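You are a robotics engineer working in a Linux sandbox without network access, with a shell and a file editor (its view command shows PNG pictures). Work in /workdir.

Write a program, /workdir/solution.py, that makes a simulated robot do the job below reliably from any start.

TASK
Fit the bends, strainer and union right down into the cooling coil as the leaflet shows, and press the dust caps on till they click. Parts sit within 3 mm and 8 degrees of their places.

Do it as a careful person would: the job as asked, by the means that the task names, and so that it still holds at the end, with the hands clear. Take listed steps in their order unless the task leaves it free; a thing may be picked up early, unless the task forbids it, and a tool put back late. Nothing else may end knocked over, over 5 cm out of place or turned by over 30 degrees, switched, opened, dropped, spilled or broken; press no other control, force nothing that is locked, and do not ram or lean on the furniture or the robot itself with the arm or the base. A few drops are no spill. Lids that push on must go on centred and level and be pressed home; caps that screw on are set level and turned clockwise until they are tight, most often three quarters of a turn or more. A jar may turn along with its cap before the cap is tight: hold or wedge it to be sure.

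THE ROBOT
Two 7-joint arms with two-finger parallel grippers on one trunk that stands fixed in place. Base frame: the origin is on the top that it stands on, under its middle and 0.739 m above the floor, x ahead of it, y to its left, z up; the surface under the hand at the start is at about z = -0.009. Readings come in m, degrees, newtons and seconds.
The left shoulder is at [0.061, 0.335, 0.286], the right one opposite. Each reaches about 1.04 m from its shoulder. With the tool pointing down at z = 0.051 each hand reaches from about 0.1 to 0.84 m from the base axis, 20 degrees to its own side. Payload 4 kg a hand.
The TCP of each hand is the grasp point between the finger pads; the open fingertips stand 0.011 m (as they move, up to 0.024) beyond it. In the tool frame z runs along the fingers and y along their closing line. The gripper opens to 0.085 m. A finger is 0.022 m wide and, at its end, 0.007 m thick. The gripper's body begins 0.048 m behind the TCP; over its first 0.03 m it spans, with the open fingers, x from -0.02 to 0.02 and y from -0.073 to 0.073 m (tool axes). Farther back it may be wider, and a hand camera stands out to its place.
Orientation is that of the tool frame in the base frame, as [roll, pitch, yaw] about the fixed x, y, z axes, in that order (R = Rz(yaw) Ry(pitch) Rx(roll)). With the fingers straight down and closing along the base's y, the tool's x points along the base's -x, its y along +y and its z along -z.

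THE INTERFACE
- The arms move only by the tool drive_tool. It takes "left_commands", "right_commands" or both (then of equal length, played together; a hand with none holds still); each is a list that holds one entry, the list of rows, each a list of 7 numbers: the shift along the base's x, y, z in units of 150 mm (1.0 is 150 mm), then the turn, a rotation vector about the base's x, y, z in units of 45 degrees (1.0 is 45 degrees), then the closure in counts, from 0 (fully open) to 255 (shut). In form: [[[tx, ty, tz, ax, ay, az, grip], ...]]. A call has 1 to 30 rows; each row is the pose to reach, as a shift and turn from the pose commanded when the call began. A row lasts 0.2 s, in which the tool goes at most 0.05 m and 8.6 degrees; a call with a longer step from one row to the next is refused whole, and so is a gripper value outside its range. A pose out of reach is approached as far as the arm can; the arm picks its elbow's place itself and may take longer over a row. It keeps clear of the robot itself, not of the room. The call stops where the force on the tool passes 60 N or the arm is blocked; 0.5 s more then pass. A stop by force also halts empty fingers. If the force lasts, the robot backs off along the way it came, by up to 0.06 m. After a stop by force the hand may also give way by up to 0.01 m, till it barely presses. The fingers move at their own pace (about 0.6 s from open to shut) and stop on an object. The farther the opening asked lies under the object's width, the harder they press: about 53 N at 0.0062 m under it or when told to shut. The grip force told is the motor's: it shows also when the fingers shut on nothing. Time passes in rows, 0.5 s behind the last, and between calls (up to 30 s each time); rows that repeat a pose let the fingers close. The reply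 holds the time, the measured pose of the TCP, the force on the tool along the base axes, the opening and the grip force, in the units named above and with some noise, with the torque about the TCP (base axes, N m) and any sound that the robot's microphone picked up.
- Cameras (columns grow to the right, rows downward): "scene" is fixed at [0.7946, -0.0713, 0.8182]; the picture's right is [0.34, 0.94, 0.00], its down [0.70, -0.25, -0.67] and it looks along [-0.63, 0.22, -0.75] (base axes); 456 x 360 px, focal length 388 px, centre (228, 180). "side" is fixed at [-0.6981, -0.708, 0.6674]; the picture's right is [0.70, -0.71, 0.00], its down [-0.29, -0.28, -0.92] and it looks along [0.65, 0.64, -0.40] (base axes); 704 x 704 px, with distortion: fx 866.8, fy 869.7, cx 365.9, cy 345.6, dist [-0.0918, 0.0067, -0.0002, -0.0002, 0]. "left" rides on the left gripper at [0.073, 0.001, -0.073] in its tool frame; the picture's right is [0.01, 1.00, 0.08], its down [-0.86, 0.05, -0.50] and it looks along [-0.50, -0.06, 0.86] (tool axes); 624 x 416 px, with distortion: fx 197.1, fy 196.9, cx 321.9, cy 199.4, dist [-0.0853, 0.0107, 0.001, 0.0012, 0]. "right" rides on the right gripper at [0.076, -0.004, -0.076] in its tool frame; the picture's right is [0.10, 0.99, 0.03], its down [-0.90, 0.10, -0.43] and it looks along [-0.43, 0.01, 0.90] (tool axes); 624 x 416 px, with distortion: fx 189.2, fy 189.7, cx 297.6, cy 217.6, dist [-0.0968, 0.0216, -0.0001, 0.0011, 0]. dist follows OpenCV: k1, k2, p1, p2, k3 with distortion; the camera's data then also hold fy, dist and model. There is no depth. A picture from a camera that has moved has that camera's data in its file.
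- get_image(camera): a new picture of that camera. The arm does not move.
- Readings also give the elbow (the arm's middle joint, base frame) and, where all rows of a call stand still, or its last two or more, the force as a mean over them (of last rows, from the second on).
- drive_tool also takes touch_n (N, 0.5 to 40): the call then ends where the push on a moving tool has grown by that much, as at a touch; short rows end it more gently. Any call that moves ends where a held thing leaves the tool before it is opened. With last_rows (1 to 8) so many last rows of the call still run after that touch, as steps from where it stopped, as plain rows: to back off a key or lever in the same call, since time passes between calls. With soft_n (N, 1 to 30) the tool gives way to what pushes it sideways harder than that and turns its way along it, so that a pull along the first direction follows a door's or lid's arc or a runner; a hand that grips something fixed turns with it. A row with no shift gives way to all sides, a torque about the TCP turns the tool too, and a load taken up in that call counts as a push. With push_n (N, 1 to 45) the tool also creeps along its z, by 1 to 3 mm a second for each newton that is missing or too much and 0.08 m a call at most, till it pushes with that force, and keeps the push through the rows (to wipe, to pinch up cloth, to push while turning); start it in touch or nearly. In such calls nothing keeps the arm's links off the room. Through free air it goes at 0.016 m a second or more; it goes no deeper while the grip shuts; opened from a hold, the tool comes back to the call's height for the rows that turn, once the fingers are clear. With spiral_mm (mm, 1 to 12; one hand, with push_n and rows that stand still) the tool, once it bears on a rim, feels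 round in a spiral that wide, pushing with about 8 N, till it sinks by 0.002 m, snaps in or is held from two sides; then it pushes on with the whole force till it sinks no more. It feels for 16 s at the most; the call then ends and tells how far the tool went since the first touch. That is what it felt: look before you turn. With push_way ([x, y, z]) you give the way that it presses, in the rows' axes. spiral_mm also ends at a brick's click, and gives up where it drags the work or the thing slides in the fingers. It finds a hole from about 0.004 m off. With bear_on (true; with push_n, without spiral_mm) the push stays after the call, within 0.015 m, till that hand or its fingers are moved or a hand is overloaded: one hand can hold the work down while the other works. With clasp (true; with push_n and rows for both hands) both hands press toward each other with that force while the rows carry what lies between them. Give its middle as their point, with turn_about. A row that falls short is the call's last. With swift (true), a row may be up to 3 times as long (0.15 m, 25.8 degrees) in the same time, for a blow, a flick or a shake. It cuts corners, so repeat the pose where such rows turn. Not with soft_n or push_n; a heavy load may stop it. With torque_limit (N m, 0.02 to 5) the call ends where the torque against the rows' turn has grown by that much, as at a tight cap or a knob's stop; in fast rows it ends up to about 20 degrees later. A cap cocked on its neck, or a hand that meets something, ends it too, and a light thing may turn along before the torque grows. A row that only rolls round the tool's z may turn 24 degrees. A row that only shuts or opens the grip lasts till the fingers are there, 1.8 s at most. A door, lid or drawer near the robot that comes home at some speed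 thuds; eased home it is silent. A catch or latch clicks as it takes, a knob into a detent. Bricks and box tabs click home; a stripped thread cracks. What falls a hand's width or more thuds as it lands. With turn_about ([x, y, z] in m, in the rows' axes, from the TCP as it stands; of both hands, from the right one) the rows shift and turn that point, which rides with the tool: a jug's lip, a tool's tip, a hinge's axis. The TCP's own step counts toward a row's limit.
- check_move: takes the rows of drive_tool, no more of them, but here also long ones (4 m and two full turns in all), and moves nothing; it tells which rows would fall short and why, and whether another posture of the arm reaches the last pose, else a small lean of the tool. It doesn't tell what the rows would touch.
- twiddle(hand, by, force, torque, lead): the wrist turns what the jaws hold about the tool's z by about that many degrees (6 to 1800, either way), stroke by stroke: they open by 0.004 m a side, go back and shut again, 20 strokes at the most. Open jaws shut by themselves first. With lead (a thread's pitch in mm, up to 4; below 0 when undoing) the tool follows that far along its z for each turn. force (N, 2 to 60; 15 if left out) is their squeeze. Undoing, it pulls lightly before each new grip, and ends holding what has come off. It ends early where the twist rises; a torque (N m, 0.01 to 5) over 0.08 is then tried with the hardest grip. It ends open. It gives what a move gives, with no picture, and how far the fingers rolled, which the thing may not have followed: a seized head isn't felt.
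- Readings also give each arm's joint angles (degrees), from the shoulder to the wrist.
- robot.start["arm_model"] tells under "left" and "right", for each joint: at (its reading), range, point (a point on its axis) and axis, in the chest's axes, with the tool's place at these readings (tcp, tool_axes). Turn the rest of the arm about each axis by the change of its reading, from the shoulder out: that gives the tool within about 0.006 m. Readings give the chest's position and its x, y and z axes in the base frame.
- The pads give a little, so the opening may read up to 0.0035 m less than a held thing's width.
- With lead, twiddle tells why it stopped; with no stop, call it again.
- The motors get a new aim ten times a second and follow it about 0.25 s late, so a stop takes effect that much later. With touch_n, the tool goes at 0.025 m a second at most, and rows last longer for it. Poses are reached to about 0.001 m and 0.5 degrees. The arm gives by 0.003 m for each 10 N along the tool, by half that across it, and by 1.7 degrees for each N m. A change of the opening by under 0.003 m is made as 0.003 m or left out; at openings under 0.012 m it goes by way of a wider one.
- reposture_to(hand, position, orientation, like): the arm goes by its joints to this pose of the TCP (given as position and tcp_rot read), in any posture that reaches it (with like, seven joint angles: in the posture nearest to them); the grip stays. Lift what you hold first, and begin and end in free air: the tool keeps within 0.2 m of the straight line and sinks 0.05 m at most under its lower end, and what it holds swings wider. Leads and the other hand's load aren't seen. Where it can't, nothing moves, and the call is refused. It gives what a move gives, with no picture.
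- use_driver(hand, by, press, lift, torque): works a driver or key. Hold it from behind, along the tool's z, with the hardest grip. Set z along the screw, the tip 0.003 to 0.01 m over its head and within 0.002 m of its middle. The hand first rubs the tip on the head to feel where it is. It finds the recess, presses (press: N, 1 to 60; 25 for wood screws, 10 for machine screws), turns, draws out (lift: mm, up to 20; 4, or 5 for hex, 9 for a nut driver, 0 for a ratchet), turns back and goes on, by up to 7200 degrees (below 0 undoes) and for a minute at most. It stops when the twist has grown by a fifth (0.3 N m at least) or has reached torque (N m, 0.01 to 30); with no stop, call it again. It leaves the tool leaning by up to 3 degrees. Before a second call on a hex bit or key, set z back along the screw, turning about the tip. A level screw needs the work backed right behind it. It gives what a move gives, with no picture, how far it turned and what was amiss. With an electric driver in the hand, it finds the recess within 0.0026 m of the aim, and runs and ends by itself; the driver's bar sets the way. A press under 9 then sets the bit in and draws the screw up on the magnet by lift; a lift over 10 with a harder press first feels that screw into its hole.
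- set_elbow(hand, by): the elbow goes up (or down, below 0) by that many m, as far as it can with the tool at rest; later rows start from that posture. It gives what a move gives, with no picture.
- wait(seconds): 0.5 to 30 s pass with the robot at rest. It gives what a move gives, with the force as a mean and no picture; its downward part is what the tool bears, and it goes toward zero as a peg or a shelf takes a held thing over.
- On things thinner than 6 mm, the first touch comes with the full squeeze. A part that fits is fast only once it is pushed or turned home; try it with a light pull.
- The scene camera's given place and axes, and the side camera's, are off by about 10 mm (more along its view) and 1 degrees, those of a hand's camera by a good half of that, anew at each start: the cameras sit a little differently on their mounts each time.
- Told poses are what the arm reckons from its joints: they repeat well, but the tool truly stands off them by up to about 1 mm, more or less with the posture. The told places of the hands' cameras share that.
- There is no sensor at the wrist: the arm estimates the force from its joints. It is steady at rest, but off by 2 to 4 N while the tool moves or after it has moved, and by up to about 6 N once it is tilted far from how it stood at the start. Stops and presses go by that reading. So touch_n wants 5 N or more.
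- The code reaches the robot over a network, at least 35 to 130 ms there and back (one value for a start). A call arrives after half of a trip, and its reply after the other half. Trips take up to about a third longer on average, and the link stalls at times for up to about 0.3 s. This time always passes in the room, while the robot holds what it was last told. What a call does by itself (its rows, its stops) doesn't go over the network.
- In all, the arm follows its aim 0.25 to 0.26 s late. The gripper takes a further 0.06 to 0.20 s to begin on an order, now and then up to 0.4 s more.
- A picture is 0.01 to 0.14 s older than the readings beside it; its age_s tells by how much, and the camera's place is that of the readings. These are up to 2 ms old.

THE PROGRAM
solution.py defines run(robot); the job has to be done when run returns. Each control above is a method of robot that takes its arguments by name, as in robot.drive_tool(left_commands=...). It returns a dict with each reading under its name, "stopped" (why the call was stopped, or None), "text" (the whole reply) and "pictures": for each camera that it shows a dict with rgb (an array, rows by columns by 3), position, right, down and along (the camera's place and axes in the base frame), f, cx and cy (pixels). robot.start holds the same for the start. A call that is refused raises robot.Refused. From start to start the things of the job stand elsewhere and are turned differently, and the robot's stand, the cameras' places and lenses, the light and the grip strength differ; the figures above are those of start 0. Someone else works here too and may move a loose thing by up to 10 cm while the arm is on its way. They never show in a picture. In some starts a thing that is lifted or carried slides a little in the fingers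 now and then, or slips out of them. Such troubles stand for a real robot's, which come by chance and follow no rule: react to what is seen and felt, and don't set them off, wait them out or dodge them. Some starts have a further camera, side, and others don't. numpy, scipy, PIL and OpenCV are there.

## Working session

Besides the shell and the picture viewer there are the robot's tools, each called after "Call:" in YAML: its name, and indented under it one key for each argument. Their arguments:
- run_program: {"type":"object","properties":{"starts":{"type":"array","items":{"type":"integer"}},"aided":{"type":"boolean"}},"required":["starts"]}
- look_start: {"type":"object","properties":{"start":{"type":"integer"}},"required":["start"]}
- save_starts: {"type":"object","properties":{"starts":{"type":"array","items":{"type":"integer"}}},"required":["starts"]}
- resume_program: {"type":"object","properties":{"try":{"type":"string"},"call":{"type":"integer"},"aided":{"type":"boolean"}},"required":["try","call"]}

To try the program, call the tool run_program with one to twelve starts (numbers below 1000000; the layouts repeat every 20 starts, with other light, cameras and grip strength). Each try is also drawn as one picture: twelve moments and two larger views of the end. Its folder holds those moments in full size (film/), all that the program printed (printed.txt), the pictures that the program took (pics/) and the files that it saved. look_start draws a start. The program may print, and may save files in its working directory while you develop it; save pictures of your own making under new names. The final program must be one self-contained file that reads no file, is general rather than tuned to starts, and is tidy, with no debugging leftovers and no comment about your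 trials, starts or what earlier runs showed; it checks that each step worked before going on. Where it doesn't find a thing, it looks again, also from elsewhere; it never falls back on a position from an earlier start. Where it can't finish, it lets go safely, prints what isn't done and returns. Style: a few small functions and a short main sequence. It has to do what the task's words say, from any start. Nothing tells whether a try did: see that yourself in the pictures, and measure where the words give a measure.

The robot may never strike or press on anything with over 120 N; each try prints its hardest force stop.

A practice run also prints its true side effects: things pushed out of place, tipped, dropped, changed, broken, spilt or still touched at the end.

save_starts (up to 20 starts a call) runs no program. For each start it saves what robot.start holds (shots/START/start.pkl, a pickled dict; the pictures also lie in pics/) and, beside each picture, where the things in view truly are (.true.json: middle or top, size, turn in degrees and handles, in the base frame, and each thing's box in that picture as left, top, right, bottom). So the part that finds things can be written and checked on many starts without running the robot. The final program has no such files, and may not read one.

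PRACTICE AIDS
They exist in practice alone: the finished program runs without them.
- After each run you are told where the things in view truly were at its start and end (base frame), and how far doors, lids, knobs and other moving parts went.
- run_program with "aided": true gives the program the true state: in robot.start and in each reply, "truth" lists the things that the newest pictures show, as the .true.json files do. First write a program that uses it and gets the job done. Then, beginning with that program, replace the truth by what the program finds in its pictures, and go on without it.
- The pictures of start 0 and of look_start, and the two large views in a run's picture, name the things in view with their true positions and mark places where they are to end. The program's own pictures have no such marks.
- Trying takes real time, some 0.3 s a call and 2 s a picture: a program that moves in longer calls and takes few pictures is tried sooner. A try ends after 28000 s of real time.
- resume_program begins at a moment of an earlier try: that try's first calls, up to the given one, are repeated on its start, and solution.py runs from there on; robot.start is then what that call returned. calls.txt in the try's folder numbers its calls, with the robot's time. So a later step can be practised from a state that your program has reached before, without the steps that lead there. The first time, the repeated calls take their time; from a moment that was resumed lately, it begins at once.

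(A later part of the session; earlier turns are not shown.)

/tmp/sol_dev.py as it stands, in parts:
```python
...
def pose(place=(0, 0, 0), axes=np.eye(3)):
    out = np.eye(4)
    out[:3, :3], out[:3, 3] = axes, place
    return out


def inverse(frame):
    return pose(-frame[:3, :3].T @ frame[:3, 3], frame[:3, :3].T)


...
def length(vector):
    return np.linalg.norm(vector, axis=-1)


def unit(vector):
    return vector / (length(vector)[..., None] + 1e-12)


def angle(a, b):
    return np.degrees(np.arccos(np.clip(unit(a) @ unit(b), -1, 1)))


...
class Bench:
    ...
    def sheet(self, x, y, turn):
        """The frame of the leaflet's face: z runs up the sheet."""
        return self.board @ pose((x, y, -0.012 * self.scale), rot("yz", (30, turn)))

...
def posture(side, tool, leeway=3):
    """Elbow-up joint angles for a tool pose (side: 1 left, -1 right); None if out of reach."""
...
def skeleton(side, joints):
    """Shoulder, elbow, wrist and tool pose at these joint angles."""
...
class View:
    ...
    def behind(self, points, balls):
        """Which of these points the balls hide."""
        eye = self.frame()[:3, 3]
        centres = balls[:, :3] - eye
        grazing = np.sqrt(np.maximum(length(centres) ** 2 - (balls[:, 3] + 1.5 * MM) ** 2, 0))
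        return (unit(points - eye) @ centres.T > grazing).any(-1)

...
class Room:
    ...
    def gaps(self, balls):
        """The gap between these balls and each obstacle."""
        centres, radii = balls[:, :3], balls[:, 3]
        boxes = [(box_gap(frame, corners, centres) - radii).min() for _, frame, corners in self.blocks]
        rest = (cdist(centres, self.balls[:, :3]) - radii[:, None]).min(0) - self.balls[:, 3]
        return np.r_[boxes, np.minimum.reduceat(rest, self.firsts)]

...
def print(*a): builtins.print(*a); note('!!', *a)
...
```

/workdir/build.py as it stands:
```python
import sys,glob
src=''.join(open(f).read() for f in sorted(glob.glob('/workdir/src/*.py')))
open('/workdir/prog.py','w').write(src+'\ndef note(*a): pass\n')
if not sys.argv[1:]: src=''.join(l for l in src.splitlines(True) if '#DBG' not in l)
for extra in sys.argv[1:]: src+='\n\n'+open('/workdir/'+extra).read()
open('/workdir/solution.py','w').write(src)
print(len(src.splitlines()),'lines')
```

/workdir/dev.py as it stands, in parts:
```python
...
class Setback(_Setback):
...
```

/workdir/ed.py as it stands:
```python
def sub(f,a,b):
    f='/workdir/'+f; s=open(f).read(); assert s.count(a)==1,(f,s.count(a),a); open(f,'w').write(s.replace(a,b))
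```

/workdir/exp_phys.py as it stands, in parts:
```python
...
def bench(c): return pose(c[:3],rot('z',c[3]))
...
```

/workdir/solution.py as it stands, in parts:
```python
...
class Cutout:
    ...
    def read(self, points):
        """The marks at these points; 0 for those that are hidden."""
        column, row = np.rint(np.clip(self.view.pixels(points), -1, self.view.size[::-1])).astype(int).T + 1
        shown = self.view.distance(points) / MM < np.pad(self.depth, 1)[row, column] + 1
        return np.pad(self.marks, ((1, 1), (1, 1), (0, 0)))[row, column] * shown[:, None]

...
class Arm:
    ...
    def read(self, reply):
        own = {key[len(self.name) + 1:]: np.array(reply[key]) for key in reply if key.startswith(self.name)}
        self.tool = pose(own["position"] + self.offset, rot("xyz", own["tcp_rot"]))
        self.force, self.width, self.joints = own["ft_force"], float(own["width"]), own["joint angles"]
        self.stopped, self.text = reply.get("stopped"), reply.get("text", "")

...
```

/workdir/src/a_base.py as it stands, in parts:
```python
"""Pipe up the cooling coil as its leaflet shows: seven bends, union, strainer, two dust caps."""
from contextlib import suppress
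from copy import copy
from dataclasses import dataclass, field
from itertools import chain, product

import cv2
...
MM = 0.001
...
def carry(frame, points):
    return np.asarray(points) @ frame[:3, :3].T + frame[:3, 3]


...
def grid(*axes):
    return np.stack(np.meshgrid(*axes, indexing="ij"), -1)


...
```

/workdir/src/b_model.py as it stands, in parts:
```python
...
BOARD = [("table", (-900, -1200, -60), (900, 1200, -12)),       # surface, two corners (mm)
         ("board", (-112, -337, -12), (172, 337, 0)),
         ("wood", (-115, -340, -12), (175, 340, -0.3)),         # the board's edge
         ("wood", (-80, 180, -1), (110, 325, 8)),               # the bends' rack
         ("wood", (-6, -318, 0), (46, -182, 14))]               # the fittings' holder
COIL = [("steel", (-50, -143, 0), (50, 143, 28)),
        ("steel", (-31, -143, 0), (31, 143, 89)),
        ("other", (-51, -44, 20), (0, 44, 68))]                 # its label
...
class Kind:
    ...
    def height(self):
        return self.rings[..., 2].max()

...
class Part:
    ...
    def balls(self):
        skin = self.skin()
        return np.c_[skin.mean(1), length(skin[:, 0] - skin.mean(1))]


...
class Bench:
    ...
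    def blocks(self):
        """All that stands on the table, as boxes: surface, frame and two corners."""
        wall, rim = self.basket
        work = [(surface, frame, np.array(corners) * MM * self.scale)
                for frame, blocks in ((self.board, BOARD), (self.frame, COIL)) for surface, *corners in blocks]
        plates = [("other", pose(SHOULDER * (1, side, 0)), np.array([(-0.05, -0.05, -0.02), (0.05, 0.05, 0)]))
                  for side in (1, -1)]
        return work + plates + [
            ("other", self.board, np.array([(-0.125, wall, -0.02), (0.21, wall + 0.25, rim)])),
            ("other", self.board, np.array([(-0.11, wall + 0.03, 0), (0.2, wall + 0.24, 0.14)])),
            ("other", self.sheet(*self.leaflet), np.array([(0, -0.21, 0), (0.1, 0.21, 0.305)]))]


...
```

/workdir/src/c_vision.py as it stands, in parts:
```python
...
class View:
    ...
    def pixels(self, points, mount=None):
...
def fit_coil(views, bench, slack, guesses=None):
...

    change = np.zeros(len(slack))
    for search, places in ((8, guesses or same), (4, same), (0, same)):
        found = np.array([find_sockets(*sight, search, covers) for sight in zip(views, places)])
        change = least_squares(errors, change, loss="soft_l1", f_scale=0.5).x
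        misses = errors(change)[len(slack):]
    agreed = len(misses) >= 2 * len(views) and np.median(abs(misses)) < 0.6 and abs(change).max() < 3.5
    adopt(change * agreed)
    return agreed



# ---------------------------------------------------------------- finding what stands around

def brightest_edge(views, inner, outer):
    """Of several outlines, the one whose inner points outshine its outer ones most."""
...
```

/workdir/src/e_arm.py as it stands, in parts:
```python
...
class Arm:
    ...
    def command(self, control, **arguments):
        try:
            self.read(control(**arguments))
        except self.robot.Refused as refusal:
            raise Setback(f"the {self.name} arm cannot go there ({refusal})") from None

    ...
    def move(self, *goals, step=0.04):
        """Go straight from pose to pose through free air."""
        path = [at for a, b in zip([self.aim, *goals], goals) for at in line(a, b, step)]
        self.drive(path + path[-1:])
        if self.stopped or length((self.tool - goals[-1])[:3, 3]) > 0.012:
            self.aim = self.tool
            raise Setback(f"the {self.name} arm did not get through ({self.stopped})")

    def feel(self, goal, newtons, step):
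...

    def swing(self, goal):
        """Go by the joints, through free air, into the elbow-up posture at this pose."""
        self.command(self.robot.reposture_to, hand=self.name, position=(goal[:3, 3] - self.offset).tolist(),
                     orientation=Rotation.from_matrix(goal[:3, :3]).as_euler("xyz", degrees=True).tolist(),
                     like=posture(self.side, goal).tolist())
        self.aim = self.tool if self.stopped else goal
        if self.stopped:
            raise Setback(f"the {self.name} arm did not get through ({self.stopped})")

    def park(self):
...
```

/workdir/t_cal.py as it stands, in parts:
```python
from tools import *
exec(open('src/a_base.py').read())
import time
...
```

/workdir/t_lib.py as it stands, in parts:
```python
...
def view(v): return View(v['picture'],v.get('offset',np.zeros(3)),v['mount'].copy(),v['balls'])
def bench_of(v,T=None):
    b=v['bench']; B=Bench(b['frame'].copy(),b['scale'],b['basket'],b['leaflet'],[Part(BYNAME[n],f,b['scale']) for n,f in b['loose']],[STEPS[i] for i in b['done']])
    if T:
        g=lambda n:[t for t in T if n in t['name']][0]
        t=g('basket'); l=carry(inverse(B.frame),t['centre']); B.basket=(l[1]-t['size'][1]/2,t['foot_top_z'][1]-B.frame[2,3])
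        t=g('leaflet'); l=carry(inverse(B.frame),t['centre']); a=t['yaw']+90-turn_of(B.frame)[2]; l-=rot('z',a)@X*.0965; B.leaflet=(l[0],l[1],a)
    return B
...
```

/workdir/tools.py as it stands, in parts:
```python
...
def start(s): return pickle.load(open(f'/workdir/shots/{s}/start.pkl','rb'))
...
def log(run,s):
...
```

```bash
cd /workdir && cat mock.py | head -80
```

```text
"""Crude offline stand-in for the robot: only to catch coding errors."""
import os; os.environ['OMP_NUM_THREADS']='1'
from t_plan import *
class Mock:
    class Refused(Exception): pass
    def __init__(m,s,slips):
        _,m.b=world(s); m.start=start(s); m.t=0; m.slips=slips; m.n=0; m.S={}; m.snapped=[]
        for h in ('left','right'):
            T=pose(m.start[h+'_position'],rot('xyz',m.start[h+'_tcp_rot'])); p=m.start['pictures'][h]; v=View(p,0,np.zeros(6),None)
            m.S[h]=dict(aim=T,tool=T,w=WIDE_OPEN,held=None,f=0,cam=inverse(T)@v.told,rays=carry(inverse(v.told),v.sight_points()))
    def reply(m,stopped=None,text=''):
        m.t+=1; o=dict(time=m.t,stopped=stopped,text=text,pictures={})
        for h,S in m.S.items():
            q=posture(1 if h=='left' else -1,S['tool'])
            o.update({h+'_position':S['tool'][:3,3].tolist(),h+'_tcp_rot':Rotation.from_matrix(S['tool'][:3,:3]).as_euler('xyz',degrees=True).tolist(),h+'_ft_force':[0,0,S['f']],h+'_width':S['w'],h+'_joint angles':[0]*7 if q is None else q.tolist()})
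        return o
    def reposture_to(m,hand,position,orientation,like=None):
        S=m.S[hand]; S['aim']=S['tool']=pose(position,rot('xyz',orientation)); return m.reply()
    def depth(m,S,T):
        b=m.b
        if S['held']:
            p,rel=S['held']; q=p.at(T@rel); seats=[b.seated(s) for s in STEPS if s.kind is p.kind and length((b.seated(s).middle()-q.middle())[:2])<.004]
            return ((seats[0] if seats else grounded(q.moved(Z*.1),b) if not q.sunk(b.blocks()[3:]).any() else q).middle()-q.middle())[2],None
        tip=carry(T,Z*fingertip(0))
        if S['w']<.003:
            for p in sorted(b.loose,key=lambda p:-p.middle()[2]):
                if length((p.middle()-tip)[:2])<.008: return p.skin()[...,2].max()-tip[2],p
            if length((b.point(SOCKETS)-tip)[:,:2]).min()<.008: return b.point(Z*RIM)[2]-tip[2],None
        return -1,None
    def drive_tool(m,left_commands=None,right_commands=None,touch_n=None):
        S=m.S['left' if left_commands else 'right']; rows=np.array((left_commands or right_commands)[0],float); A=S['aim']; text=''
        d=np.diff(np.vstack([np.zeros(7),rows]),axis=0); assert 0<len(rows)<=30 and length(d[:,:3]).max()<=1/3 and length(d[:,3:6]).max()*45<=(8.6 if length(rows[:,3:6]).max()<1 else 999) and 0<=rows[:,6].min()<=rows[:,6].max()<=255
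        for r in rows:
            S['aim']=T=pose(A[:3,3]+r[:3]*.15,turned(r[3:6]*45)@A[:3,:3]); d,on=m.depth(S,T); d=max(d,0); S['tool']=shifted(T,Z*d); S['f']=d*2000; w=WIDE_OPEN*(1-r[6]/255)
            if S['held']: S['held'][0].frame=S['tool']@S['held'][1]
            if on and S['f']>25 and on not in m.snapped: m.snapped.append(on); text='heard: snap'
            if touch_n and S['f']>touch_n: S['aim']=S['tool']; S['f']=0; return m.reply('touch',"on the row's line")
            if w>S['w']: S['held']=None; S['w']=w
            elif not S['held']:
                for p in m.b.loose:
                    L=carry(inverse(T),p.skin()).reshape(-1,3); L=L[(abs(L[:,0])<.016)&(abs(L[:,1])<S['w']/2)&(L[:,2]<fingertip(S["w"])+.005)&(L[:,2]>-.02)]
                    if len(L)>3 and w<.002: S['held']=p,inverse(T)@p.frame; w=np.ptp(L[:,1]); m.n+=1
                S['w']=w
            if S['held'] and m.n in m.slips and T[2,3]>.12:
                p=S['held'][0]; p.frame=grounded(p.at(pose(m.b.point((*eval(os.environ.get("DROP",".11,.05")),.1)),rot('yz',(90,40*m.n)))),m.b).frame; S['held']=None; S['w']=0
        return m.reply(None,text)
    def get_image(m,camera):
        S=m.S[camera]; C=S['tool']@S['cam']; p=dict(m.start['pictures'][camera],position=C[:3,3],right=C[:3,0],down=C[:3,1],along=C[:3,2]); v=View(p,0,np.zeros(6),None); B=m.b.blocks()
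        depth,hit=v.cast(carry(C,S['rays']),B); col=dict(table=(120,115,110),board=(70,100,85),wood=(180,155,125),steel=(150,152,160),other=(170,170,170)); im=np.uint8([col[x[0]] for x in B])[hit]
        things=[(m.b.point(s+lathed((0,16),(-11,13))),(120,55,25)) for s in SOCKETS]+[(q.skin(),{'union':(170,130,40),'red cap':(200,50,45),'blue cap':(40,90,210)}.get(q.kind.name,(170,90,45))) for q in m.b.loose]
        for skin,c in sorted(things,key=lambda t:-v.distance(t[0].mean((0,1)))):
            if angle(carry(inverse(C),skin.mean((0,1))),Z)<62:
                k=np.zeros(v.size,np.uint8); draw(k,np.rint(v.pixels(skin)).astype(np.int32)); im[(k>0)&(depth>v.distance(skin.mean((0,1)))-.004)]=c
        p['rgb']=im; return dict(pictures={camera:p})
if __name__=='__main__':
    s=int(sys.argv[1]); m=Mock(s,[int(a) for a in sys.argv[2:]]); src=open('/workdir/solution.py').read(); os.makedirs(f'/tmp/mock{s}',exist_ok=True); os.chdir(f'/tmp/mock{s}')
    import types; M=sys.modules['solution']=types.ModuleType('solution'); exec(compile(src,'/workdir/solution.py','exec'),M.__dict__); M.run(m)
    print(s,'calls',m.t,'misses',[round(min(length(p.middle()-m.b.seated(x).middle()) for p in m.b.loose if p.kind is x.kind)*1e3) for x in STEPS])
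```

```bash
cd /workdir && cat > t_sw.py <<'E'
from t_lib import *
import re
R=[]
for f in sorted(glob.glob(sys.argv[1])):
    last={}; prev=None
    for l in open(f):
        m=re.match(r'  #(-?\d+) ([\d.]+) ([lr]) (\S*) \[(.*?)\] f \[(.*?)\] w \S+ q \[(.*?)\]',l)
        if not m:
            prev=None; continue
        t,h,who,p,q=float(m[2]),m[3],m[4],np.array(m[5].split(),float)/1e3,np.array(m[7].split(),float)
        if 'swing' in who and prev and ('travel.' in prev[1] or 'park.' in prev[1]):
            side=1 if h=='l' else -1; q0=last[h]; P=np.array([skeleton(side,x)[3][:3,3] for x in np.linspace(q0,q,21)])
            d=unit(P[-1]-P[0]); u=np.clip((P-P[0])@d,0,length(P[-1]-P[0])); dev=length(P-P[0]-u[:,None]*d).max()
            R.append((t-prev[0],abs(q-q0).max(),dev,min(P[0,2],P[-1,2])-P[:,2].min(),length(np.diff(P,axis=0)).sum(),*abs(q-q0),int(f[14:17].strip('/o')),int(m[1])))
        last[h]=q; prev=(t,who)
R=np.array(R); print(len(R))
import matplotlib; matplotlib.use('Agg'); import matplotlib.pyplot as plt
plt.figure(figsize=(9,5)); plt.scatter(R[:,1],R[:,0],c=R[:,2],s=8,cmap='jet'); plt.colorbar(); plt.savefig('/tmp/a.png',dpi=90)
np.save('/tmp/sw.npy',R)
E
python3 t_sw.py 'runs/02[127]_*/out.txt' 2>&1 | tail -3
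```

```text
    import matplotlib; matplotlib.use('Agg'); import matplotlib.pyplot as plt
    ^^^^^^^^^^^^^^^^^
ModuleNotFoundError: No module named 'matplotlib'
```

View /tmp/a.png

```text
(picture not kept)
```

```bash
cd /workdir && sed -i '/matplotlib/d;/^plt/d' t_sw.py && cat >> t_sw.py <<'E'
def model(p): return p[0]+np.maximum(R[:,1]/p[1],R[:,4]/p[2])
p=least_squares(lambda p:model(p)-R[:,0],[.7,25,.25],loss='cauchy',f_scale=.1).x; e=R[:,0]-model(p); print(p,np.percentile(e,[1,10,50,90,99]))
for lo,hi in ((0,.05),(.05,.1),(.1,.15),(.15,.19),(.19,.21),(.21,1)):
    k=(R[:,2]>=lo)&(R[:,2]<hi); print(lo,hi,k.sum(),(abs(e[k])>.5).sum(),np.percentile(e[k],[0,10,50,90,100]).round(2) if k.any() else '')
for r,x in zip(R[abs(e)>.6][:15],e[abs(e)>.6]): print(round(x,1),r.round(2).tolist())
print('sink',np.percentile(R[:,3],[90,99,100]))
E
python3 t_sw.py 'runs/02[127]_*/out.txt'
```

```text
1427
[ 0.7418 19.8131  0.3258] [-0.5861 -0.3186 -0.0087  0.1023  0.2042]
0 0.05 1043 0 [-0.47 -0.14  0.01  0.12  0.49]
0.05 0.1 181 7 [-0.73 -0.37 -0.02  0.08  0.73]
0.1 0.15 135 7 [-0.86 -0.48 -0.05  0.06  0.13]
0.15 0.19 20 3 [-0.59 -0.54 -0.29  0.    0.09]
0.19 0.21 6 1 [-0.59 -0.46 -0.28 -0.03  0.  ]
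0.21 1 42 13 [-0.9  -0.63 -0.44 -0.    1.71]
-0.6 [5.2, 101.0, 0.22, 0.0, 0.96, 101.0, 42.0, 2.0, 6.0, 0.0, 37.0, 28.0, 210.0, 285.0]
-0.7 [5.3, 104.0, 0.24, 0.0, 1.02, 104.0, 45.0, 2.0, 12.0, 0.0, 33.0, 31.0, 303.0, 229.0]
-0.6 [5.0, 97.0, 0.25, 0.0, 1.06, 97.0, 50.0, 7.0, 16.0, 10.0, 33.0, 28.0, 303.0, 247.0]
-0.6 [4.4, 85.0, 0.1, 0.0, 0.57, 85.0, 6.0, 1.0, 26.0, 0.0, 32.0, 63.0, 304.0, 242.0]
-0.6 [5.0, 97.0, 0.23, 0.0, 1.0, 97.0, 46.0, 5.0, 9.0, 1.0, 37.0, 26.0, 312.0, 545.0]
-0.6 [4.0, 77.0, 0.09, 0.0, 0.52, 77.0, 4.0, 0.0, 29.0, 1.0, 33.0, 56.0, 316.0, 224.0]
0.7 [4.6, 62.0, 0.07, 0.0, 0.46, 56.0, 13.0, 6.0, 20.0, 1.0, 34.0, 62.0, 316.0, 1865.0]
-0.9 [5.7, 116.0, 0.23, 0.0, 0.89, 71.0, 70.0, 12.0, 116.0, 1.0, 47.0, 23.0, 402.0, 183.0]
-0.7 [4.4, 86.0, 0.1, 0.0, 0.52, 86.0, 5.0, 1.0, 39.0, 0.0, 34.0, 64.0, 402.0, 560.0]
1.7 [7.8, 106.0, 0.25, 0.0, 1.07, 98.0, 58.0, 4.0, 37.0, 1.0, 21.0, 106.0, 416.0, 298.0]
-0.7 [4.2, 83.0, 0.09, 0.0, 0.48, 83.0, 10.0, 2.0, 43.0, 0.0, 34.0, 60.0, 417.0, 224.0]
-0.9 [6.9, 139.0, 0.11, 0.0, 0.39, 139.0, 6.0, 2.0, 3.0, 1.0, 3.0, 59.0, 417.0, 682.0]
sink [0.     0.0196 0.0549]
```

```bash
cd /workdir && cp -r src src_old6 && python3 - <<'E'
from ed import sub
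sub('src/e_arm.py','''    def swing(self, goal):
        """Go by the joints, through free air, into the elbow-up posture at this pose."""
        self.command(self.robot.reposture_to, hand=self.name, position=(goal[:3, 3] - self.offset).tolist(),
                     orientation=Rotation.from_matrix(goal[:3, :3]).as_euler("xyz", degrees=True).tolist(),
                     like=posture(self.side, goal).tolist())
        self.aim = self.tool if self.stopped else goal
        if self.stopped:
            raise Setback(f"the {self.name} arm did not get through ({self.stopped})")
''','''    def reposture(self, joints):
        goal = skeleton(self.side, joints)[3]
        self.command(self.robot.reposture_to, hand=self.name, position=(goal[:3, 3] - self.offset).tolist(),
                     orientation=Rotation.from_matrix(goal[:3, :3]).as_euler("xyz", degrees=True).tolist(),
                     like=joints.tolist())
        self.aim = self.tool if self.stopped else goal
        if self.stopped:
            raise Setback(f"the {self.name} arm did not get through ({self.stopped})")

    def swing(self, goal):
        """Go by the joints, through free air, into the elbow-up posture at this pose. A wide swing
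        is made in two, or the robot would cut it short by a way of its own."""
        joints = posture(self.side, goal)
        if abs(joints - self.joints)[:4].max() > 60:
            with suppress(Setback):
                self.reposture((self.joints + joints) / 2)
        self.reposture(joints)
''')
sub('src/e_arm.py','''        if self.stopped or length((self.tool - goals[-1])[:3, 3]) > 0.012:
            self.aim = self.tool
            raise Setback(f"the {self.name} arm did not get through ({self.stopped})")
''','''        if self.stopped or length(self.force) > 11 or length((self.tool - goals[-1])[:3, 3]) > 0.012:
            self.aim = self.tool
            raise Setback(f"the {self.name} arm did not get through")
''')
sub('src/e_arm.py','did not get through ({self.stopped})")','did not get through")')
E
python3 build.py dev.py; nproc; (timeout 560 python3 mock.py 17 3 & timeout 560 python3 mock.py 6 & timeout 560 python3 mock.py 0 & wait)
```

```text
1626 lines
2
All parts are fitted.
0 calls 340 misses [0, 0, 0, 0, 0, 0, 0, 0, 0, 0, 0]
All parts are fitted.
6 calls 394 misses [0, 0, 0, 0, 0, 0, 0, 0, 0, 0, 1]
back bend 3: the part slipped out of the fingers; looking again
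All parts are fitted.
17 calls 508 misses [0, 0, 0, 0, 0, 0, 0, 0, 0, 0, 0]
```

```bash
cd /workdir && cat src/c_vision2.py; sed -n '700,730p;1015,1200p' runs/027_start417/out.txt | grep -vE '^  #|absent' | cut -c1-220
```

```text
# ---------------------------------------------------------------- finding the parts

VOXEL, SIGHT, FAINT = 3.5 * MM, 0.5, 0.15
FREE, FLAT = (10, 10, 10, 20, 20, 20), (10, 10, 0, 0, 0, 20)    # slack of a fit, mm and degrees


def draw(image, rings):
    for pair in zip(rings, rings[1:]):
        cv2.fillConvexPoly(image, cv2.convexHull(np.vstack(pair)), 1)


class Cutout:
    """A view with a mark for each pixel and tint: from 100 (a part) to -100 (the bench); 0 if covered."""

    def __init__(self, view, bench):
        self.view, self.blocks = view, bench.blocks()
        points = view.sight_points()
        depth, hit = view.cast(points, self.blocks)
        covers = np.vstack([view.robot_balls, bench.cups()])
        self.surfaces = np.array([surface for surface, _, _ in self.blocks])
        shown = (depth < SIGHT + 0.1) & (self.surfaces != "other")[hit]
        shown &= ~np.array([view.behind(row, covers) for row in points])
        tints = np.log(view.rgb + 8) @ TINTS.T
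        usual = self.usual(tints[shown], hit[shown])
        self.table, excess = usual[0], tints - cv2.dilate(usual[hit], np.ones((3, 3)))
        excess[..., METAL] = length(excess[..., [METAL, YELLOW]].clip(0))
        marks = np.clip(1.5 * (excess / np.maximum(0.35 * cv2.dilate(excess, np.ones((5, 5))), 0.2) - 1), -1, 1)
        marks, glints = marks[..., [METAL, RED, BLUE]].copy(), marks[..., [GLINT]]
        glints = np.minimum(glints, cv2.dilate(marks, np.ones((9, 9))))
        marks = cv2.morphologyEx(np.maximum(marks, glints), cv2.MORPH_CLOSE, np.ones((3, 3)))
        self.marks = (100 * marks).astype(np.int8) * shown[..., None]
        self.depth = (np.minimum(depth, SIGHT) / MM + 0.5).astype(np.int16) * shown

    def usual(self, tints, hit):
        """The tints that each block has in this view."""
        surfaces = self.surfaces
        usual = np.tile(np.median(tints, 0), (len(surfaces), 1))
        for surface in ("table", "board", "wood", "steel"):
            own = (surfaces == surface)[hit]
            if own.sum() > 300:
                usual[(surfaces == surface) | (surface == "table")] = np.percentile(tints[own], 70, 0)
        usual[:, METAL] = np.maximum(usual[:, METAL], usual[surfaces == "board", METAL])
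        usual[:, RED:GLINT] = np.maximum(usual[:, RED:GLINT], usual[surfaces == "table", RED:GLINT])
        return usual

    def without(self, parts):
        """The same with these parts covered."""
        covered, other = np.zeros(self.depth.shape, np.uint8), copy(self)
        for part in parts:
            if angle(carry(inverse(self.view.frame()), part.middle()), Z) < 70:
                draw(covered, np.rint(self.view.pixels(part.skin())).astype(np.int32))
        shown = cv2.dilate(covered, np.ones((5, 5))) == 0
        other.marks, other.depth = self.marks * shown[..., None], self.depth * shown
        return other

    def read(self, points):
        """The marks at these points; 0 for those that are hidden."""
        column, row = np.rint(np.clip(self.view.pixels(points), -1, self.view.size[::-1])).astype(int).T + 1
        shown = self.view.distance(points) / MM < np.pad(self.depth, 1)[row, column] + 1
        return np.pad(self.marks, ((1, 1), (1, 1), (0, 0)))[row, column] * shown[:, None]

    def shape(self, part):
        """A part's visible skin, drawn large: the drawing, the skin, its cells, a cell's pixel."""
        skin, sunk = part.skin(), part.sunk(self.blocks)
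        skin = skin if sunk.mean() > 0.6 else skin[~sunk]
        pixels = self.view.pixels(skin)
        cell = np.ptp(pixels, axis=(0, 1)).max() / 150
        origin = pixels.min((0, 1)) - 8 * cell
        cells = np.rint((pixels - origin) / cell).astype(np.int32)
        drawing = np.zeros((167, 167), np.float32)
        draw(drawing, cells)
        return drawing, skin.reshape(-1, 3), cells.reshape(-1, 2), (origin, cell)

    def support(self, part):
        """Sums over a part's visible area (mm2): of its marks, of 1, and of two tints."""
        drawing, _, _, (origin, cell) = self.shape(part)
        pixels = origin + np.argwhere(drawing[::4, ::4])[:, ::-1] * 4 * cell
        pixels = pixels[sample(self.depth, pixels, 0) > self.view.distance(part.middle()) / MM - 20]
        marks = sample(self.marks[..., part.kind.tint], pixels, 0) / 100
        column, row = np.rint(pixels[marks > 0.9]).astype(int).T
        tints = (np.log(self.view.picture["rgb"][row, column] + 8.0) @ TINTS.T - self.table).sum(0)
        cell_area = (4 * cell * self.view.pixel_size(part.middle()) / MM) ** 2
        return np.r_[marks.sum(), len(marks), tints[[YELLOW, METAL]]] * cell_area

    def edges(self, part, reach):
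        """For each point on a part's outline: the edge's offset (pixels), its clearness, and how
        the outline moves as the part shifts (per mm) and turns (per degree)."""
        drawing, skin, cells, _ = self.shape(part)
        column, row = cells.T
        rim = np.flatnonzero(cv2.erode(drawing, np.ones((3, 3)))[row, column] == 0)
        rim = rim[np.unique(cells[rim] // 6, axis=0, return_index=True)[1]]
        slope = np.dstack(np.gradient(cv2.GaussianBlur(drawing, (0, 0), 2.5))[::-1])
        points, normals = skin[rim], -unit(slope[row[rim], column[rim]])
        pixels, steps = self.view.pixels(points), np.arange(-reach - 1.5, reach + 1.6, 0.25)
        across = pixels[:, None] + normals[:, None] * steps[:, None]
        sums = np.cumsum(sample(self.marks[..., part.kind.tint], across, 0), 1)
        fall = (2 * sums[:, 6:-6] - sums[:, :-12] - sums[:, 12:]) / 1200
        best = (fall * (1 - 0.3 * (steps[6:-6] / reach) ** 2)).argmax(1)
        shown = sample(self.depth, across, 0).min(1) > self.view.distance(points) / MM - 15
        shift = ((self.view.pixels(points[:, None] + np.eye(3) * MM) - pixels[:, None]) * normals[:, None]).sum(-1)
        turn = np.radians(np.cross(points - part.middle(), shift)) / MM
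        return np.c_[steps[6:-6][best] + 0.125, np.clip(2.5 * fall.max(1) - 0.4, 0, 1), shift, turn][shown]


def coloured(cutouts, points):
    """The points that have a part's colour in nearly all views that show them."""
    votes = np.zeros((len(points), 2), np.int8)
    for cutout in cutouts:
        marks = cutout.read(points).max(1)
        votes += np.c_[marks > 0, marks < -50]
        likely = votes[:, 1] < 2 + votes[:, 0] // 4
        points, votes = points[likely], votes[likely]
    return points[votes[:, 0] >= 3 + 3 * votes[:, 1]]


def coloured_space(cutouts, bench, reach):
    """The coloured points on the coil and within this reach (x, y) of it."""
    layers = []
    for height in np.arange(-0.009, 0.135, VOXEL):
        x, y = np.rint(np.divide(reach if height < 0.07 else (0.06, 0.168), VOXEL))
        layer = grid(np.arange(-x, x) * VOXEL, np.arange(-y, y) * VOXEL, [height])
        layers.append(coloured(cutouts, carry(bench.frame, layer.reshape(-1, 3))))
    points = np.vstack(layers)
    for surface, frame, corners in bench.blocks():
        points = points[box_gap(frame, corners, points) > (4 * MM if surface == "other" else MM)]
    return points


def clumps(points):
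    pairs = cKDTree(points).sparse_distance_matrix(cKDTree(points), 1.5 * VOXEL)
    labels = connected_components(pairs)[1]
    return [points[labels == k] for k, size in enumerate(np.bincount(labels)) if 20 < size < 2500]


def all_edges(cutouts, part, reach):
    return np.vstack([np.zeros((0, 8)), *(cutout.edges(part, reach) for cutout in cutouts)])


def fit_part(cutouts, part, slack, reaches=(5, 3, 2, 2)):
    """Move a part within the slack onto its edges."""
    slack = np.r_[slack, 0.3]
    for reach in reaches:
        rows = all_edges(cutouts, part, reach)
        offsets, weights = rows[:, 0], rows[:, 1]
        terms = np.c_[rows[:, 2:], np.ones(len(rows))] * slack
        for _ in range(5):
            change = np.linalg.solve(terms.T * weights @ terms + 3 * np.eye(7), terms.T * weights @ offsets)
            weights = rows[:, 1] / (1 + ((terms @ change - offsets) * 3 / reach) ** 2)
        change *= slack
        part = part.moved(change[:3] * MM, turned(change[3:6]))
    return part


def support(cutouts, part):
    """How well the views bear a part out: as an area (mm2) and as a share of its own, up to 1."""
    marked, area, *tints = np.sum([np.full(4, 1e-6), *(cutout.support(part) for cutout in cutouts)], 0)
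    marked *= np.exp(-(wrap(np.degrees(np.arctan2(*tints)) - part.kind.hue) / 50) ** 2)
    marked *= np.mean(np.r_[0, all_edges(cutouts, part, 1.5)[:, 1]])
    return marked / max(len(cutouts), 1), marked / (area + 1)


def showing(cutouts, point):
    """The nearest of the views that show a point."""
    near = [cutout for cutout in cutouts if cutout.view.shows(point)]
    return sorted(near, key=lambda cutout: cutout.view.distance(point))[:9]


def absent(cutouts, part, others, least=-0.1):
    """Whether the views show too much bench where a part should be."""
    sums = [cutout.without(others).support(part) for cutout in showing(cutouts, part.middle())]
    marked, area, *_ = np.sum([np.zeros(4), *sums], 0)
    note('absent?', part.kind.name, round(marked / (area + 1), 2), round(area)) #DBG
    return area > 50 and marked < least * area


def in_place(cutouts, bench, step):
    return not absent(cutouts, bench.seated(step), bench.fitted(step, step.fitting), 0.3)


def levelled(part):
    """The part turned the least way so that it stands or lies flat."""
    axes = part.frame[:3, :3]
    flat = axes[:, 0] if part.kind is BEND else unit(np.cross(axes[:, 2], np.cross(Z, axes[:, 2])))
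    up = max((axes[:, 2], -axes[:, 2], flat, -flat), key=lambda axis: axis[2])
    return part.moved(0, turned(unit(np.cross(up, Z)) * angle(up, Z)))


def grounded(part, bench):
    """The part set down on what is under it; an upright one may stand in a rack's holes."""
    drops = []
    for margin, holes in product((-3 * MM, 3 * MM), {False, angle(part.frame[:3, 2], Z) < 35}):
        lifts = []
        for surface, frame, (low, high) in bench.blocks()[:len(BOARD + COIL)]:
            skin = carry(inverse(frame), part.skin())
            over = (abs(skin.mean(1) - (low + high) / 2) < (high - low) / 2 + margin)[:, :2].all(1)
            if not (holes and surface == "wood"):
                lifts += list(high[2] - skin[over, :, 2].min(1))
        drops.append(max(lifts))
    return part.moved(Z * min(drops, key=lambda drop: abs(drop + 2 * MM)))


def locate(cutouts, bench, guess):
    """Fit a part to the views, flat unless they clearly show it aslant."""
    free = fit_part(cutouts, guess, FREE)
    level = fit_part(cutouts, levelled(free), (10, 10, 10, 0, 0, 20), (3,))
    fits = [fit_part(cutouts, grounded(part, bench), FLAT, (3, 2)) for part in (level, free)]
    fits += [free] * int(free.middle()[2] > bench.point(Z * RIM)[2])
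    for part, trust in zip(fits, (1, 0.88, 0.88)):
        part.area, part.share = trust * np.array(support(cutouts, part))
    return max(fits, key=lambda part: part.area)


def groove_lead(view, cap):
    """How much clearer a lying cap's groove is near its supposed top than near its mouth."""
    rings = carry(cap.frame, (cap.kind.rings[0] + grid([0], [0], np.arange(2, 14.1, 0.5) * MM).reshape(-1, 1, 3))
                  * cap.scale)
    outward = unit(rings[0] - rings[0].mean(0))
    facing = np.argsort(outward @ (view.frame()[:3, 3] - cap.middle()))[-6:]
    shades = np.log(sample(view.rgb.mean(-1), view.pixels(rings[:, facing]), 0) + 8).mean(1)
    dips = (shades[:-6] + shades[6:]) / 2 - shades[3:-3]
    return dips[-6:].max() - dips[:6].max()


def top_shades(cutouts, cap):
    """How uneven a standing cap's upper end looks, and how much darker its middle is than its rim."""
    disc = np.multiply.outer((0.15, 0.4, 0.65, 0.82), cap.kind.rings[0])
    top, looks = carry(cap.frame, (disc + Z * cap.kind.height) * cap.scale), []
    for view in (cutout.view for cutout in cutouts if cutout.read(top[2]).any(1).mean() > 0.9):
        shades = np.log(sample(view.rgb.mean(-1), view.pixels(top + 1.2 * MM * CIRCLE[:, None, None]), 0) + 8)
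        looks.append((shades[:, :3].std((1, 2)).min(), np.median(shades[:, 3]) - shades[:, 0].mean()))
    return np.median(looks or [(0, 0)], 0)


def locate_cap(cutouts, bench, cap):
    """A cap's outline hardly tells how it lies; its even top, its hollow and its groove do."""
    best, *lying = (locate(cutouts, bench, cap.moved(0, rot("yz", attitude) @ cap.frame[:3, :3].T))
                    for attitude in ((0, 0), (90, 0), (90, 45), (90, 90), (90, 135)))
    uneven, hollow = top_shades(cutouts, best)
    note('top', round(uneven, 3), round(hollow, 3), [(round(angle(p.frame[:3, 2], Z)), round(p.area), round(float(sum(groove_lead(cutout.view, p) for cutout in cutouts)), 2)) for p in [best, *lying]]) #DBG
    reverse = hollow > 0.05
    if best.frame[2, 2] < 0.7 or uneven > 0.052 and not reverse:
        best = max(lying, key=lambda fit: fit.area)
        reverse = sum(groove_lead(cutout.view, best) for cutout in cutouts) < 0
    if reverse:
        best.frame = best.moved(0, turned(180 * best.frame[:3, 0])).frame
    return best


def outside(points, balls):
    return (cdist(points, balls[:, :3]) - balls[:, 3]).min(1)


def attitudes(kind, scale, clump):
    """A few poses in which a part of this kind would fill a clump of points."""
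    clump, options = clump[::len(clump) // 120 + 1], []
    for turn, tilt, spin in product(range(0, 360, 30), (0, 30, 60, 90, 120), range(0, kind.symmetry, 30)):
        part = Part(kind, pose(axes=rot("ZYZ", (turn, tilt, spin))), scale)
        balls = part.balls()
        shift = clump.mean(0) - np.average(balls[:, :3], 0, balls[:, 3] ** 2)
        for _ in range(3):
            gaps = cdist(clump - shift, balls[:, :3]) - balls[:, 3]
            shift += 2 * np.mean(unit(clump - shift - balls[gaps.argmin(1), :3]) * gaps.min(1).clip(0)[:, None], 0)
        misfit = gaps.min(1).clip(0).mean() + 0.2 * (gaps.min(0) + balls[:, 3]).mean()
        options.append((misfit - 0.5 * MM * (tilt == 0), part.moved(shift)))
    chosen = []
    for _, part in sorted(options, key=lambda option: option[0]):
        if len(chosen) < 3 and all(angle(part.frame[:3, 2], other.frame[:3, 2]) > 50 for other in chosen):
            chosen.append(part)
    return chosen


def best_set(options, points, wanted):
    """The wanted parts that together explain most without sharing any point."""
    rows = np.vstack([np.transpose([outside(points, part.balls()) < -MM for part in options]),
                      [[(part.kind is kind) / wanted.count(kind) for part in options] for kind in wanted]])
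    chosen = milp([-part.area for part in options], integrality=1, bounds=(0, 1),
                  constraints=(np.unique(rows, axis=0), 0, 1.01)).x
    return [part for part, taken in zip(options, chosen) if taken > 0.5]


def find_parts(cutouts, bench, reach):
    """The loose parts that these views show."""
    cutouts = [cutout.without(bench.fitted()) for cutout in cutouts]
    wanted = bench.wanted()
    points = rest = coloured_space(cutouts, bench, reach)
    options, found = [], []
    for _ in range(3):
        for clump, kind in product(clumps(rest), dict.fromkeys(wanted)):
            near = showing(cutouts, clump.mean(0))
            if len(near) > 2 and np.mean([cutout.read(clump)[:, kind.tint] > 0 for cutout in near]) > 0.1:
                options += [locate(near, bench, guess) for guess in attitudes(kind, bench.scale, clump)]
        global OPTIONS; OPTIONS = options #DBG
        options = [part for part in options if part.share > FAINT]
        before, found = found, best_set(options, points, wanted) if options else []
        if len(found) in (len(wanted), len(before)):
            break
        rest = points[outside(points, np.vstack([part.balls() for part in found])) > 1.5 * VOXEL]
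    for part in found: part.rivals = sorted([(round(float(p.area / part.area), 2), p.kind.name) for p in options if length(p.middle() - part.middle()) < .02 and (p.kind is not part.kind or angle(p.frame[:3,2], part.frame[:3,2]) > 30)])[::-1][:2] #DBG
    return found
top 0.021 -0.045 [(5, 23, -0.02), (90, 31, -0.02), (90, 30, -0.01), (86, 18, -0.02), (90, 18, 0.01)]
examine red cap 4 [1.9 0.8 0.7] 5 0.11
top 0.011 -0.04 [(0, 351, 0.03), (90, 356, -0.0), (60, 284, 0.01), (90, 322, 0.01), (90, 324, 0.0)]
examine blue cap 3 [ 0.   1.2 -0. ] 0 0.78
SETBACK no red cap is to be seen pipe_up.bring.plan_step.plan_step
!! red cap: no red cap is to be seen; looking again
crooked []
FOUND 2 of 2 in 17 red cap [87 57  4] t0 0.82; blue cap [ 174 -154   15] t0 0.84
top 0.027 -0.051 [(0, 194, 0.01), (90, 187, 0.01), (90, 197, -0.03), (90, 198, 0.03), (90, 196, 0.01)]
examine red cap 3 [ 0.3 -2.1  0. ] 0 0.73
top 0.015 -0.053 [(0, 358, 0.0), (90, 360, -0.01), (62, 286, 0.0), (90, 340, 0.01), (90, 326, -0.0)]
examine blue cap 3 [ 1.1  0.4 -0. ] 0 0.8
PLAN red cap right final cost 9.0 lean 30 30 [0.0871 0.0551 0.0037] tilt 0 w 0.0151 c 3.0 0 3.4s
fitting [-2.3 -0.3  0. ] (np.float64(155.95258949997944), np.float64(0.4647985529951981))
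top 0.015 -0.029 [(0, 206, -0.01), (90, 198, 0.02), (90, 200, -0.04), (90, 206, -0.01), (90, 202, -0.02)]
examine red cap 3 [-0.4  0.7 -0. ] 0 0.77
PLAN red cap right final cost 9.0 lean 30 30 [0.0867 0.0558 0.0037] tilt 0 w 0.0151 c 3.0 0 3.0s
slide [ 0.  0. -0.]
press 0.0 0.0 False 0.4
press top True -1.2
PLAN blue cap left final cost 6.1 lean 0 0 [ 0.1746 -0.1539  0.0147] tilt 0 w 0.0211 c 0.0 0 3.4s
fitting [3.3 2.8 0. ] (np.float64(128.95636310624818), np.float64(0.38901912525267085))
top 0.009 -0.059 [(0, 405, 0.13), (90, 299, 0.02), (90, 294, 0.06), (90, 272, 0.02), (90, 259, 0.08)]
examine blue cap 4 [0.6 0.1 0. ] 0 0.93
PLAN blue cap left final cost 5.5 lean 0 0 [ 0.1752 -0.1537  0.0147] tilt 0 w 0.0211 c 0.0 0 3.2s
slide [ 0.   0.  -4.6]
press 0.0 0.0 False 1.9
```

```bash
cd /workdir && python3 build.py && cat build.py; awk 'length>110 {print FILENAME":"FNR": "length": "$0}' solution.py; grep -nE 'note\(|DBG|print\(|open\(|pickle|truth' solution.py; python3 - <<'E'
import ast,re,collections
s=open('/workdir/solution.py').read(); t=ast.parse(s)
c=collections.Counter(re.findall(r'[A-Za-z_]\w*',s))
names=[n.name for n in ast.walk(t) if isinstance(n,(ast.FunctionDef,ast.ClassDef))]+[n.id for n in ast.walk(t) if isinstance(n,ast.Name) and isinstance(n.ctx,ast.Store)]+[a.asname or a.name for n in ast.walk(t) if isinstance(n,(ast.Import,ast.ImportFrom)) for a in n.names]
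print('unused',{n for n in names if c[n]<2})
F=sorted([(n.end_lineno-n.lineno+1,n.name) for n in ast.walk(t) if isinstance(n,ast.FunctionDef)])[::-1]; print(len(F),F[:8])
print('blank runs',[s[:m.start()].count('\n') for m in re.finditer(r'\n\n\n\n',s)])
E
```

```text
1554 lines
import sys,glob
src=''.join(open(f).read() for f in sorted(glob.glob('/workdir/src/*.py')))
open('/workdir/prog.py','w').write(src+'\ndef note(*a): pass\n')
if not sys.argv[1:]: src=''.join(l for l in src.splitlines(True) if '#DBG' not in l)
for extra in sys.argv[1:]: src+='\n\n'+open('/workdir/'+extra).read()
open('/workdir/solution.py','w').write(src)
print(len(src.splitlines()),'lines')
solution.py:286: 111:                 for frame, blocks in ((self.board, BOARD), (self.frame, COIL)) for surface, *corners in blocks]
solution.py:564: 112:     bench.leaflet = places[brightest_edge(views, *([carry(sheet, side) for sheet in sheets] for side in sides))]
solution.py:592: 112:         marks = np.clip(1.5 * (excess / np.maximum(0.35 * cv2.dilate(excess, np.ones((5, 5))), 0.2) - 1), -1, 1)
solution.py:665: 115:         shift = ((self.view.pixels(points[:, None] + np.eye(3) * MM) - pixels[:, None]) * normals[:, None]).sum(-1)
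solution.py:779: 113:     rings = carry(cap.frame, (cap.kind.rings[0] + grid([0], [0], np.arange(2, 14.1, 0.5) * MM).reshape(-1, 1, 3))
solution.py:825: 115:             shift += 2 * np.mean(unit(clump - shift - balls[gaps.argmin(1), :3]) * gaps.min(1).clip(0)[:, None], 0)
1532:            print(f"{step.name}: {setback}; looking again")
1550:        print(setback)
1554:    print("Not done: " + ", ".join(step.name for step in to_do) if to_do else "All parts are fitted.")
unused {'run'}
151 [(28, 'fit_coil'), (25, 'insert'), (25, 'better_plan'), (20, 'bring'), (19, 'pick'), (18, 'route'), (18, 'press'), (18, 'posture')]
blank runs [538]
```

```bash
cd /workdir && python3 - <<'E'
from ed import sub
sub('src/b_model.py','''        work = [(surface, frame, np.array(corners) * MM * self.scale)
                for frame, blocks in ((self.board, BOARD), (self.frame, COIL)) for surface, *corners in blocks]
''','''        work = [(surface, frame, np.array(corners) * MM * self.scale)
                for frame, blocks in ((self.board, BOARD), (self.frame, COIL))
                for surface, *corners in blocks]
''')
sub('src/c_vision.py','''    bench.leaflet = places[brightest_edge(views, *([carry(sheet, side) for sheet in sheets] for side in sides))]
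''','''    inner, outer = ([carry(sheet, side) for sheet in sheets] for side in sides)
    bench.leaflet = places[brightest_edge(views, inner, outer)]
''')
sub('src/c_vision.py','''    return agreed



''','''    return agreed


''')
sub('src/c_vision2.py','''        marks = np.clip(1.5 * (excess / np.maximum(0.35 * cv2.dilate(excess, np.ones((5, 5))), 0.2) - 1), -1, 1)
''','''        threshold = np.maximum(0.35 * cv2.dilate(excess, np.ones((5, 5))), 0.2)
        marks = np.clip(1.5 * (excess / threshold - 1), -1, 1)
''')
sub('src/c_vision2.py','''        shift = ((self.view.pixels(points[:, None] + np.eye(3) * MM) - pixels[:, None]) * normals[:, None]).sum(-1)
''','''        nudged = self.view.pixels(points[:, None] + np.eye(3) * MM)
        shift = ((nudged - pixels[:, None]) * normals[:, None]).sum(-1)
''')
sub('src/c_vision2.py','''    rings = carry(cap.frame, (cap.kind.rings[0] + grid([0], [0], np.arange(2, 14.1, 0.5) * MM).reshape(-1, 1, 3))
                  * cap.scale)
''','''    heights = grid([0], [0], np.arange(2, 14.1, 0.5) * MM).reshape(-1, 1, 3)
    rings = carry(cap.frame, (cap.kind.rings[0] + heights) * cap.scale)
''')
sub('src/c_vision2.py','''            shift += 2 * np.mean(unit(clump - shift - balls[gaps.argmin(1), :3]) * gaps.min(1).clip(0)[:, None], 0)
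''','''            outward = unit(clump - shift - balls[gaps.argmin(1), :3])
            shift += 2 * np.mean(outward * gaps.min(1).clip(0)[:, None], 0)
''')
sub('src/a_base.py','''"""Pipe up the cooling coil as its leaflet shows: seven bends, union, strainer, two dust caps."""
''','''"""Pipe up the cooling coil as its leaflet shows: seven bends, union, strainer, two dust caps.

The hands' cameras find the coil and the loose parts, and a touch gives the sockets' height. Each
part is seated by feel and checked by sight; after a setback the whole bench is looked over anew.
"""
''')
E
python3 build.py; (timeout 560 python3 mock.py 10 2 & timeout 560 python3 mock.py 5 & wait)
```

```text
1562 lines
All parts are fitted.
5 calls 327 misses [0, 0, 0, 0, 0, 0, 0, 0, 0, 0, 0]
back bend 2: the part slipped out of the fingers; looking again
All parts are fitted.
10 calls 391 misses [0, 0, 0, 0, 0, 0, 0, 0, 0, 1, 0]
```

```bash
cd /workdir && cat > t_leaf.py <<'E'
from t_lib import *
ims=[]
for run,ss in ((27,(401,402,405,406,408,410,416,418,436)),(22,(300,303,304))):
  for s in ss:
    V=log(run,s)['views']; b=bench_of(V[-1]); b.frame=V[40]['bench']['frame']; F=b.sheet(*b.leaflet)
    P=carry(F,grid([0],np.linspace(.21,-.21,400),np.linspace(.3,0,286))[0].transpose(1,0,2))
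    acc=np.zeros((286,400,3)); best=np.zeros((286,400))
    for v in V[1:]:
        w=view(v); loc=carry(inverse(w.frame()),P)
        if angle(loc[143,200],Z)>75: continue
        u=w.pixels(P).astype(np.float32); ok=(u>1).all(-1)&(u<np.array(w.size[::-1])-2).all(-1)&(unit(loc)[...,2]>.45)
        if ok.mean()<.1: continue
        ok&=~cv2.dilate(cv2.resize(w.behind(P[::4,::4],w.robot_balls).astype(np.uint8),(400,286)),np.ones((25,25))).astype(bool)
        gx,gy=np.gradient(u,axis=(0,1)); q=abs(gx[...,0]*gy[...,1]-gx[...,1]*gy[...,0])*ok*ok.mean()
        im=cv2.remap(v['picture']['rgb'],u[...,0],u[...,1],cv2.INTER_CUBIC); k=q>best; acc[k]=im[k]; best[k]=q[k]
    ims.append(np.clip(acc*200/np.percentile(acc,80),0,255).astype(np.uint8))
sheet(ims,4,'/tmp/a.png')
E
python3 t_leaf.py
```

```text
(no output)
```

View /tmp/a.png

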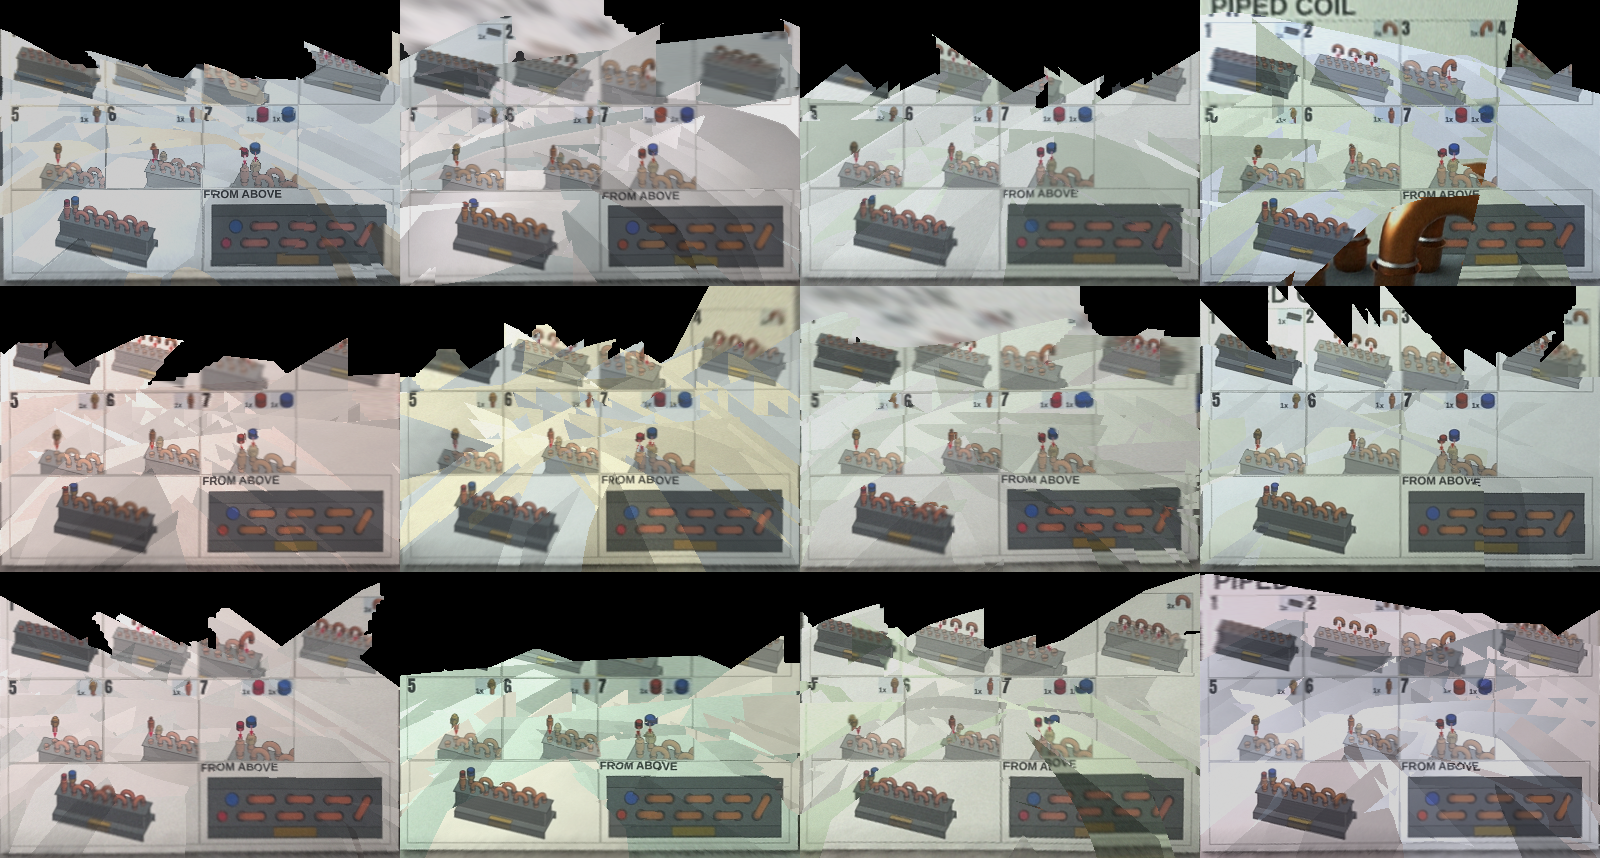

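```bash
cd /workdir && cp solution.py final_v1.py; tail -25 solution.py
```

```text
                check_coil(arms, bench)
        except Setback as setback:
            print(f"{step.name}: {setback}; looking again")
            setbacks += 1
            views = check_coil(arms, bench)
            views += [view for arm in arms for view in view_from_above(arm, bench, 0, 0.25 * arm.side)]
            take_stock(arms, bench, views)


def run(robot):
    arms = right, left = Arm(robot, "right"), Arm(robot, "left")
    right.other, left.other = left, right
    to_do = STEPS
    try:
        bench = get_to_know(arms)
        try:
            pipe_up(arms, bench)
        finally:
            to_do = bench.to_do()
    except Setback as setback:
        print(setback)
    for arm in arms:
        with suppress(Setback):
            arm.park()
    print("Not done: " + ", ".join(step.name for step in to_do) if to_do else "All parts are fitted.")
```

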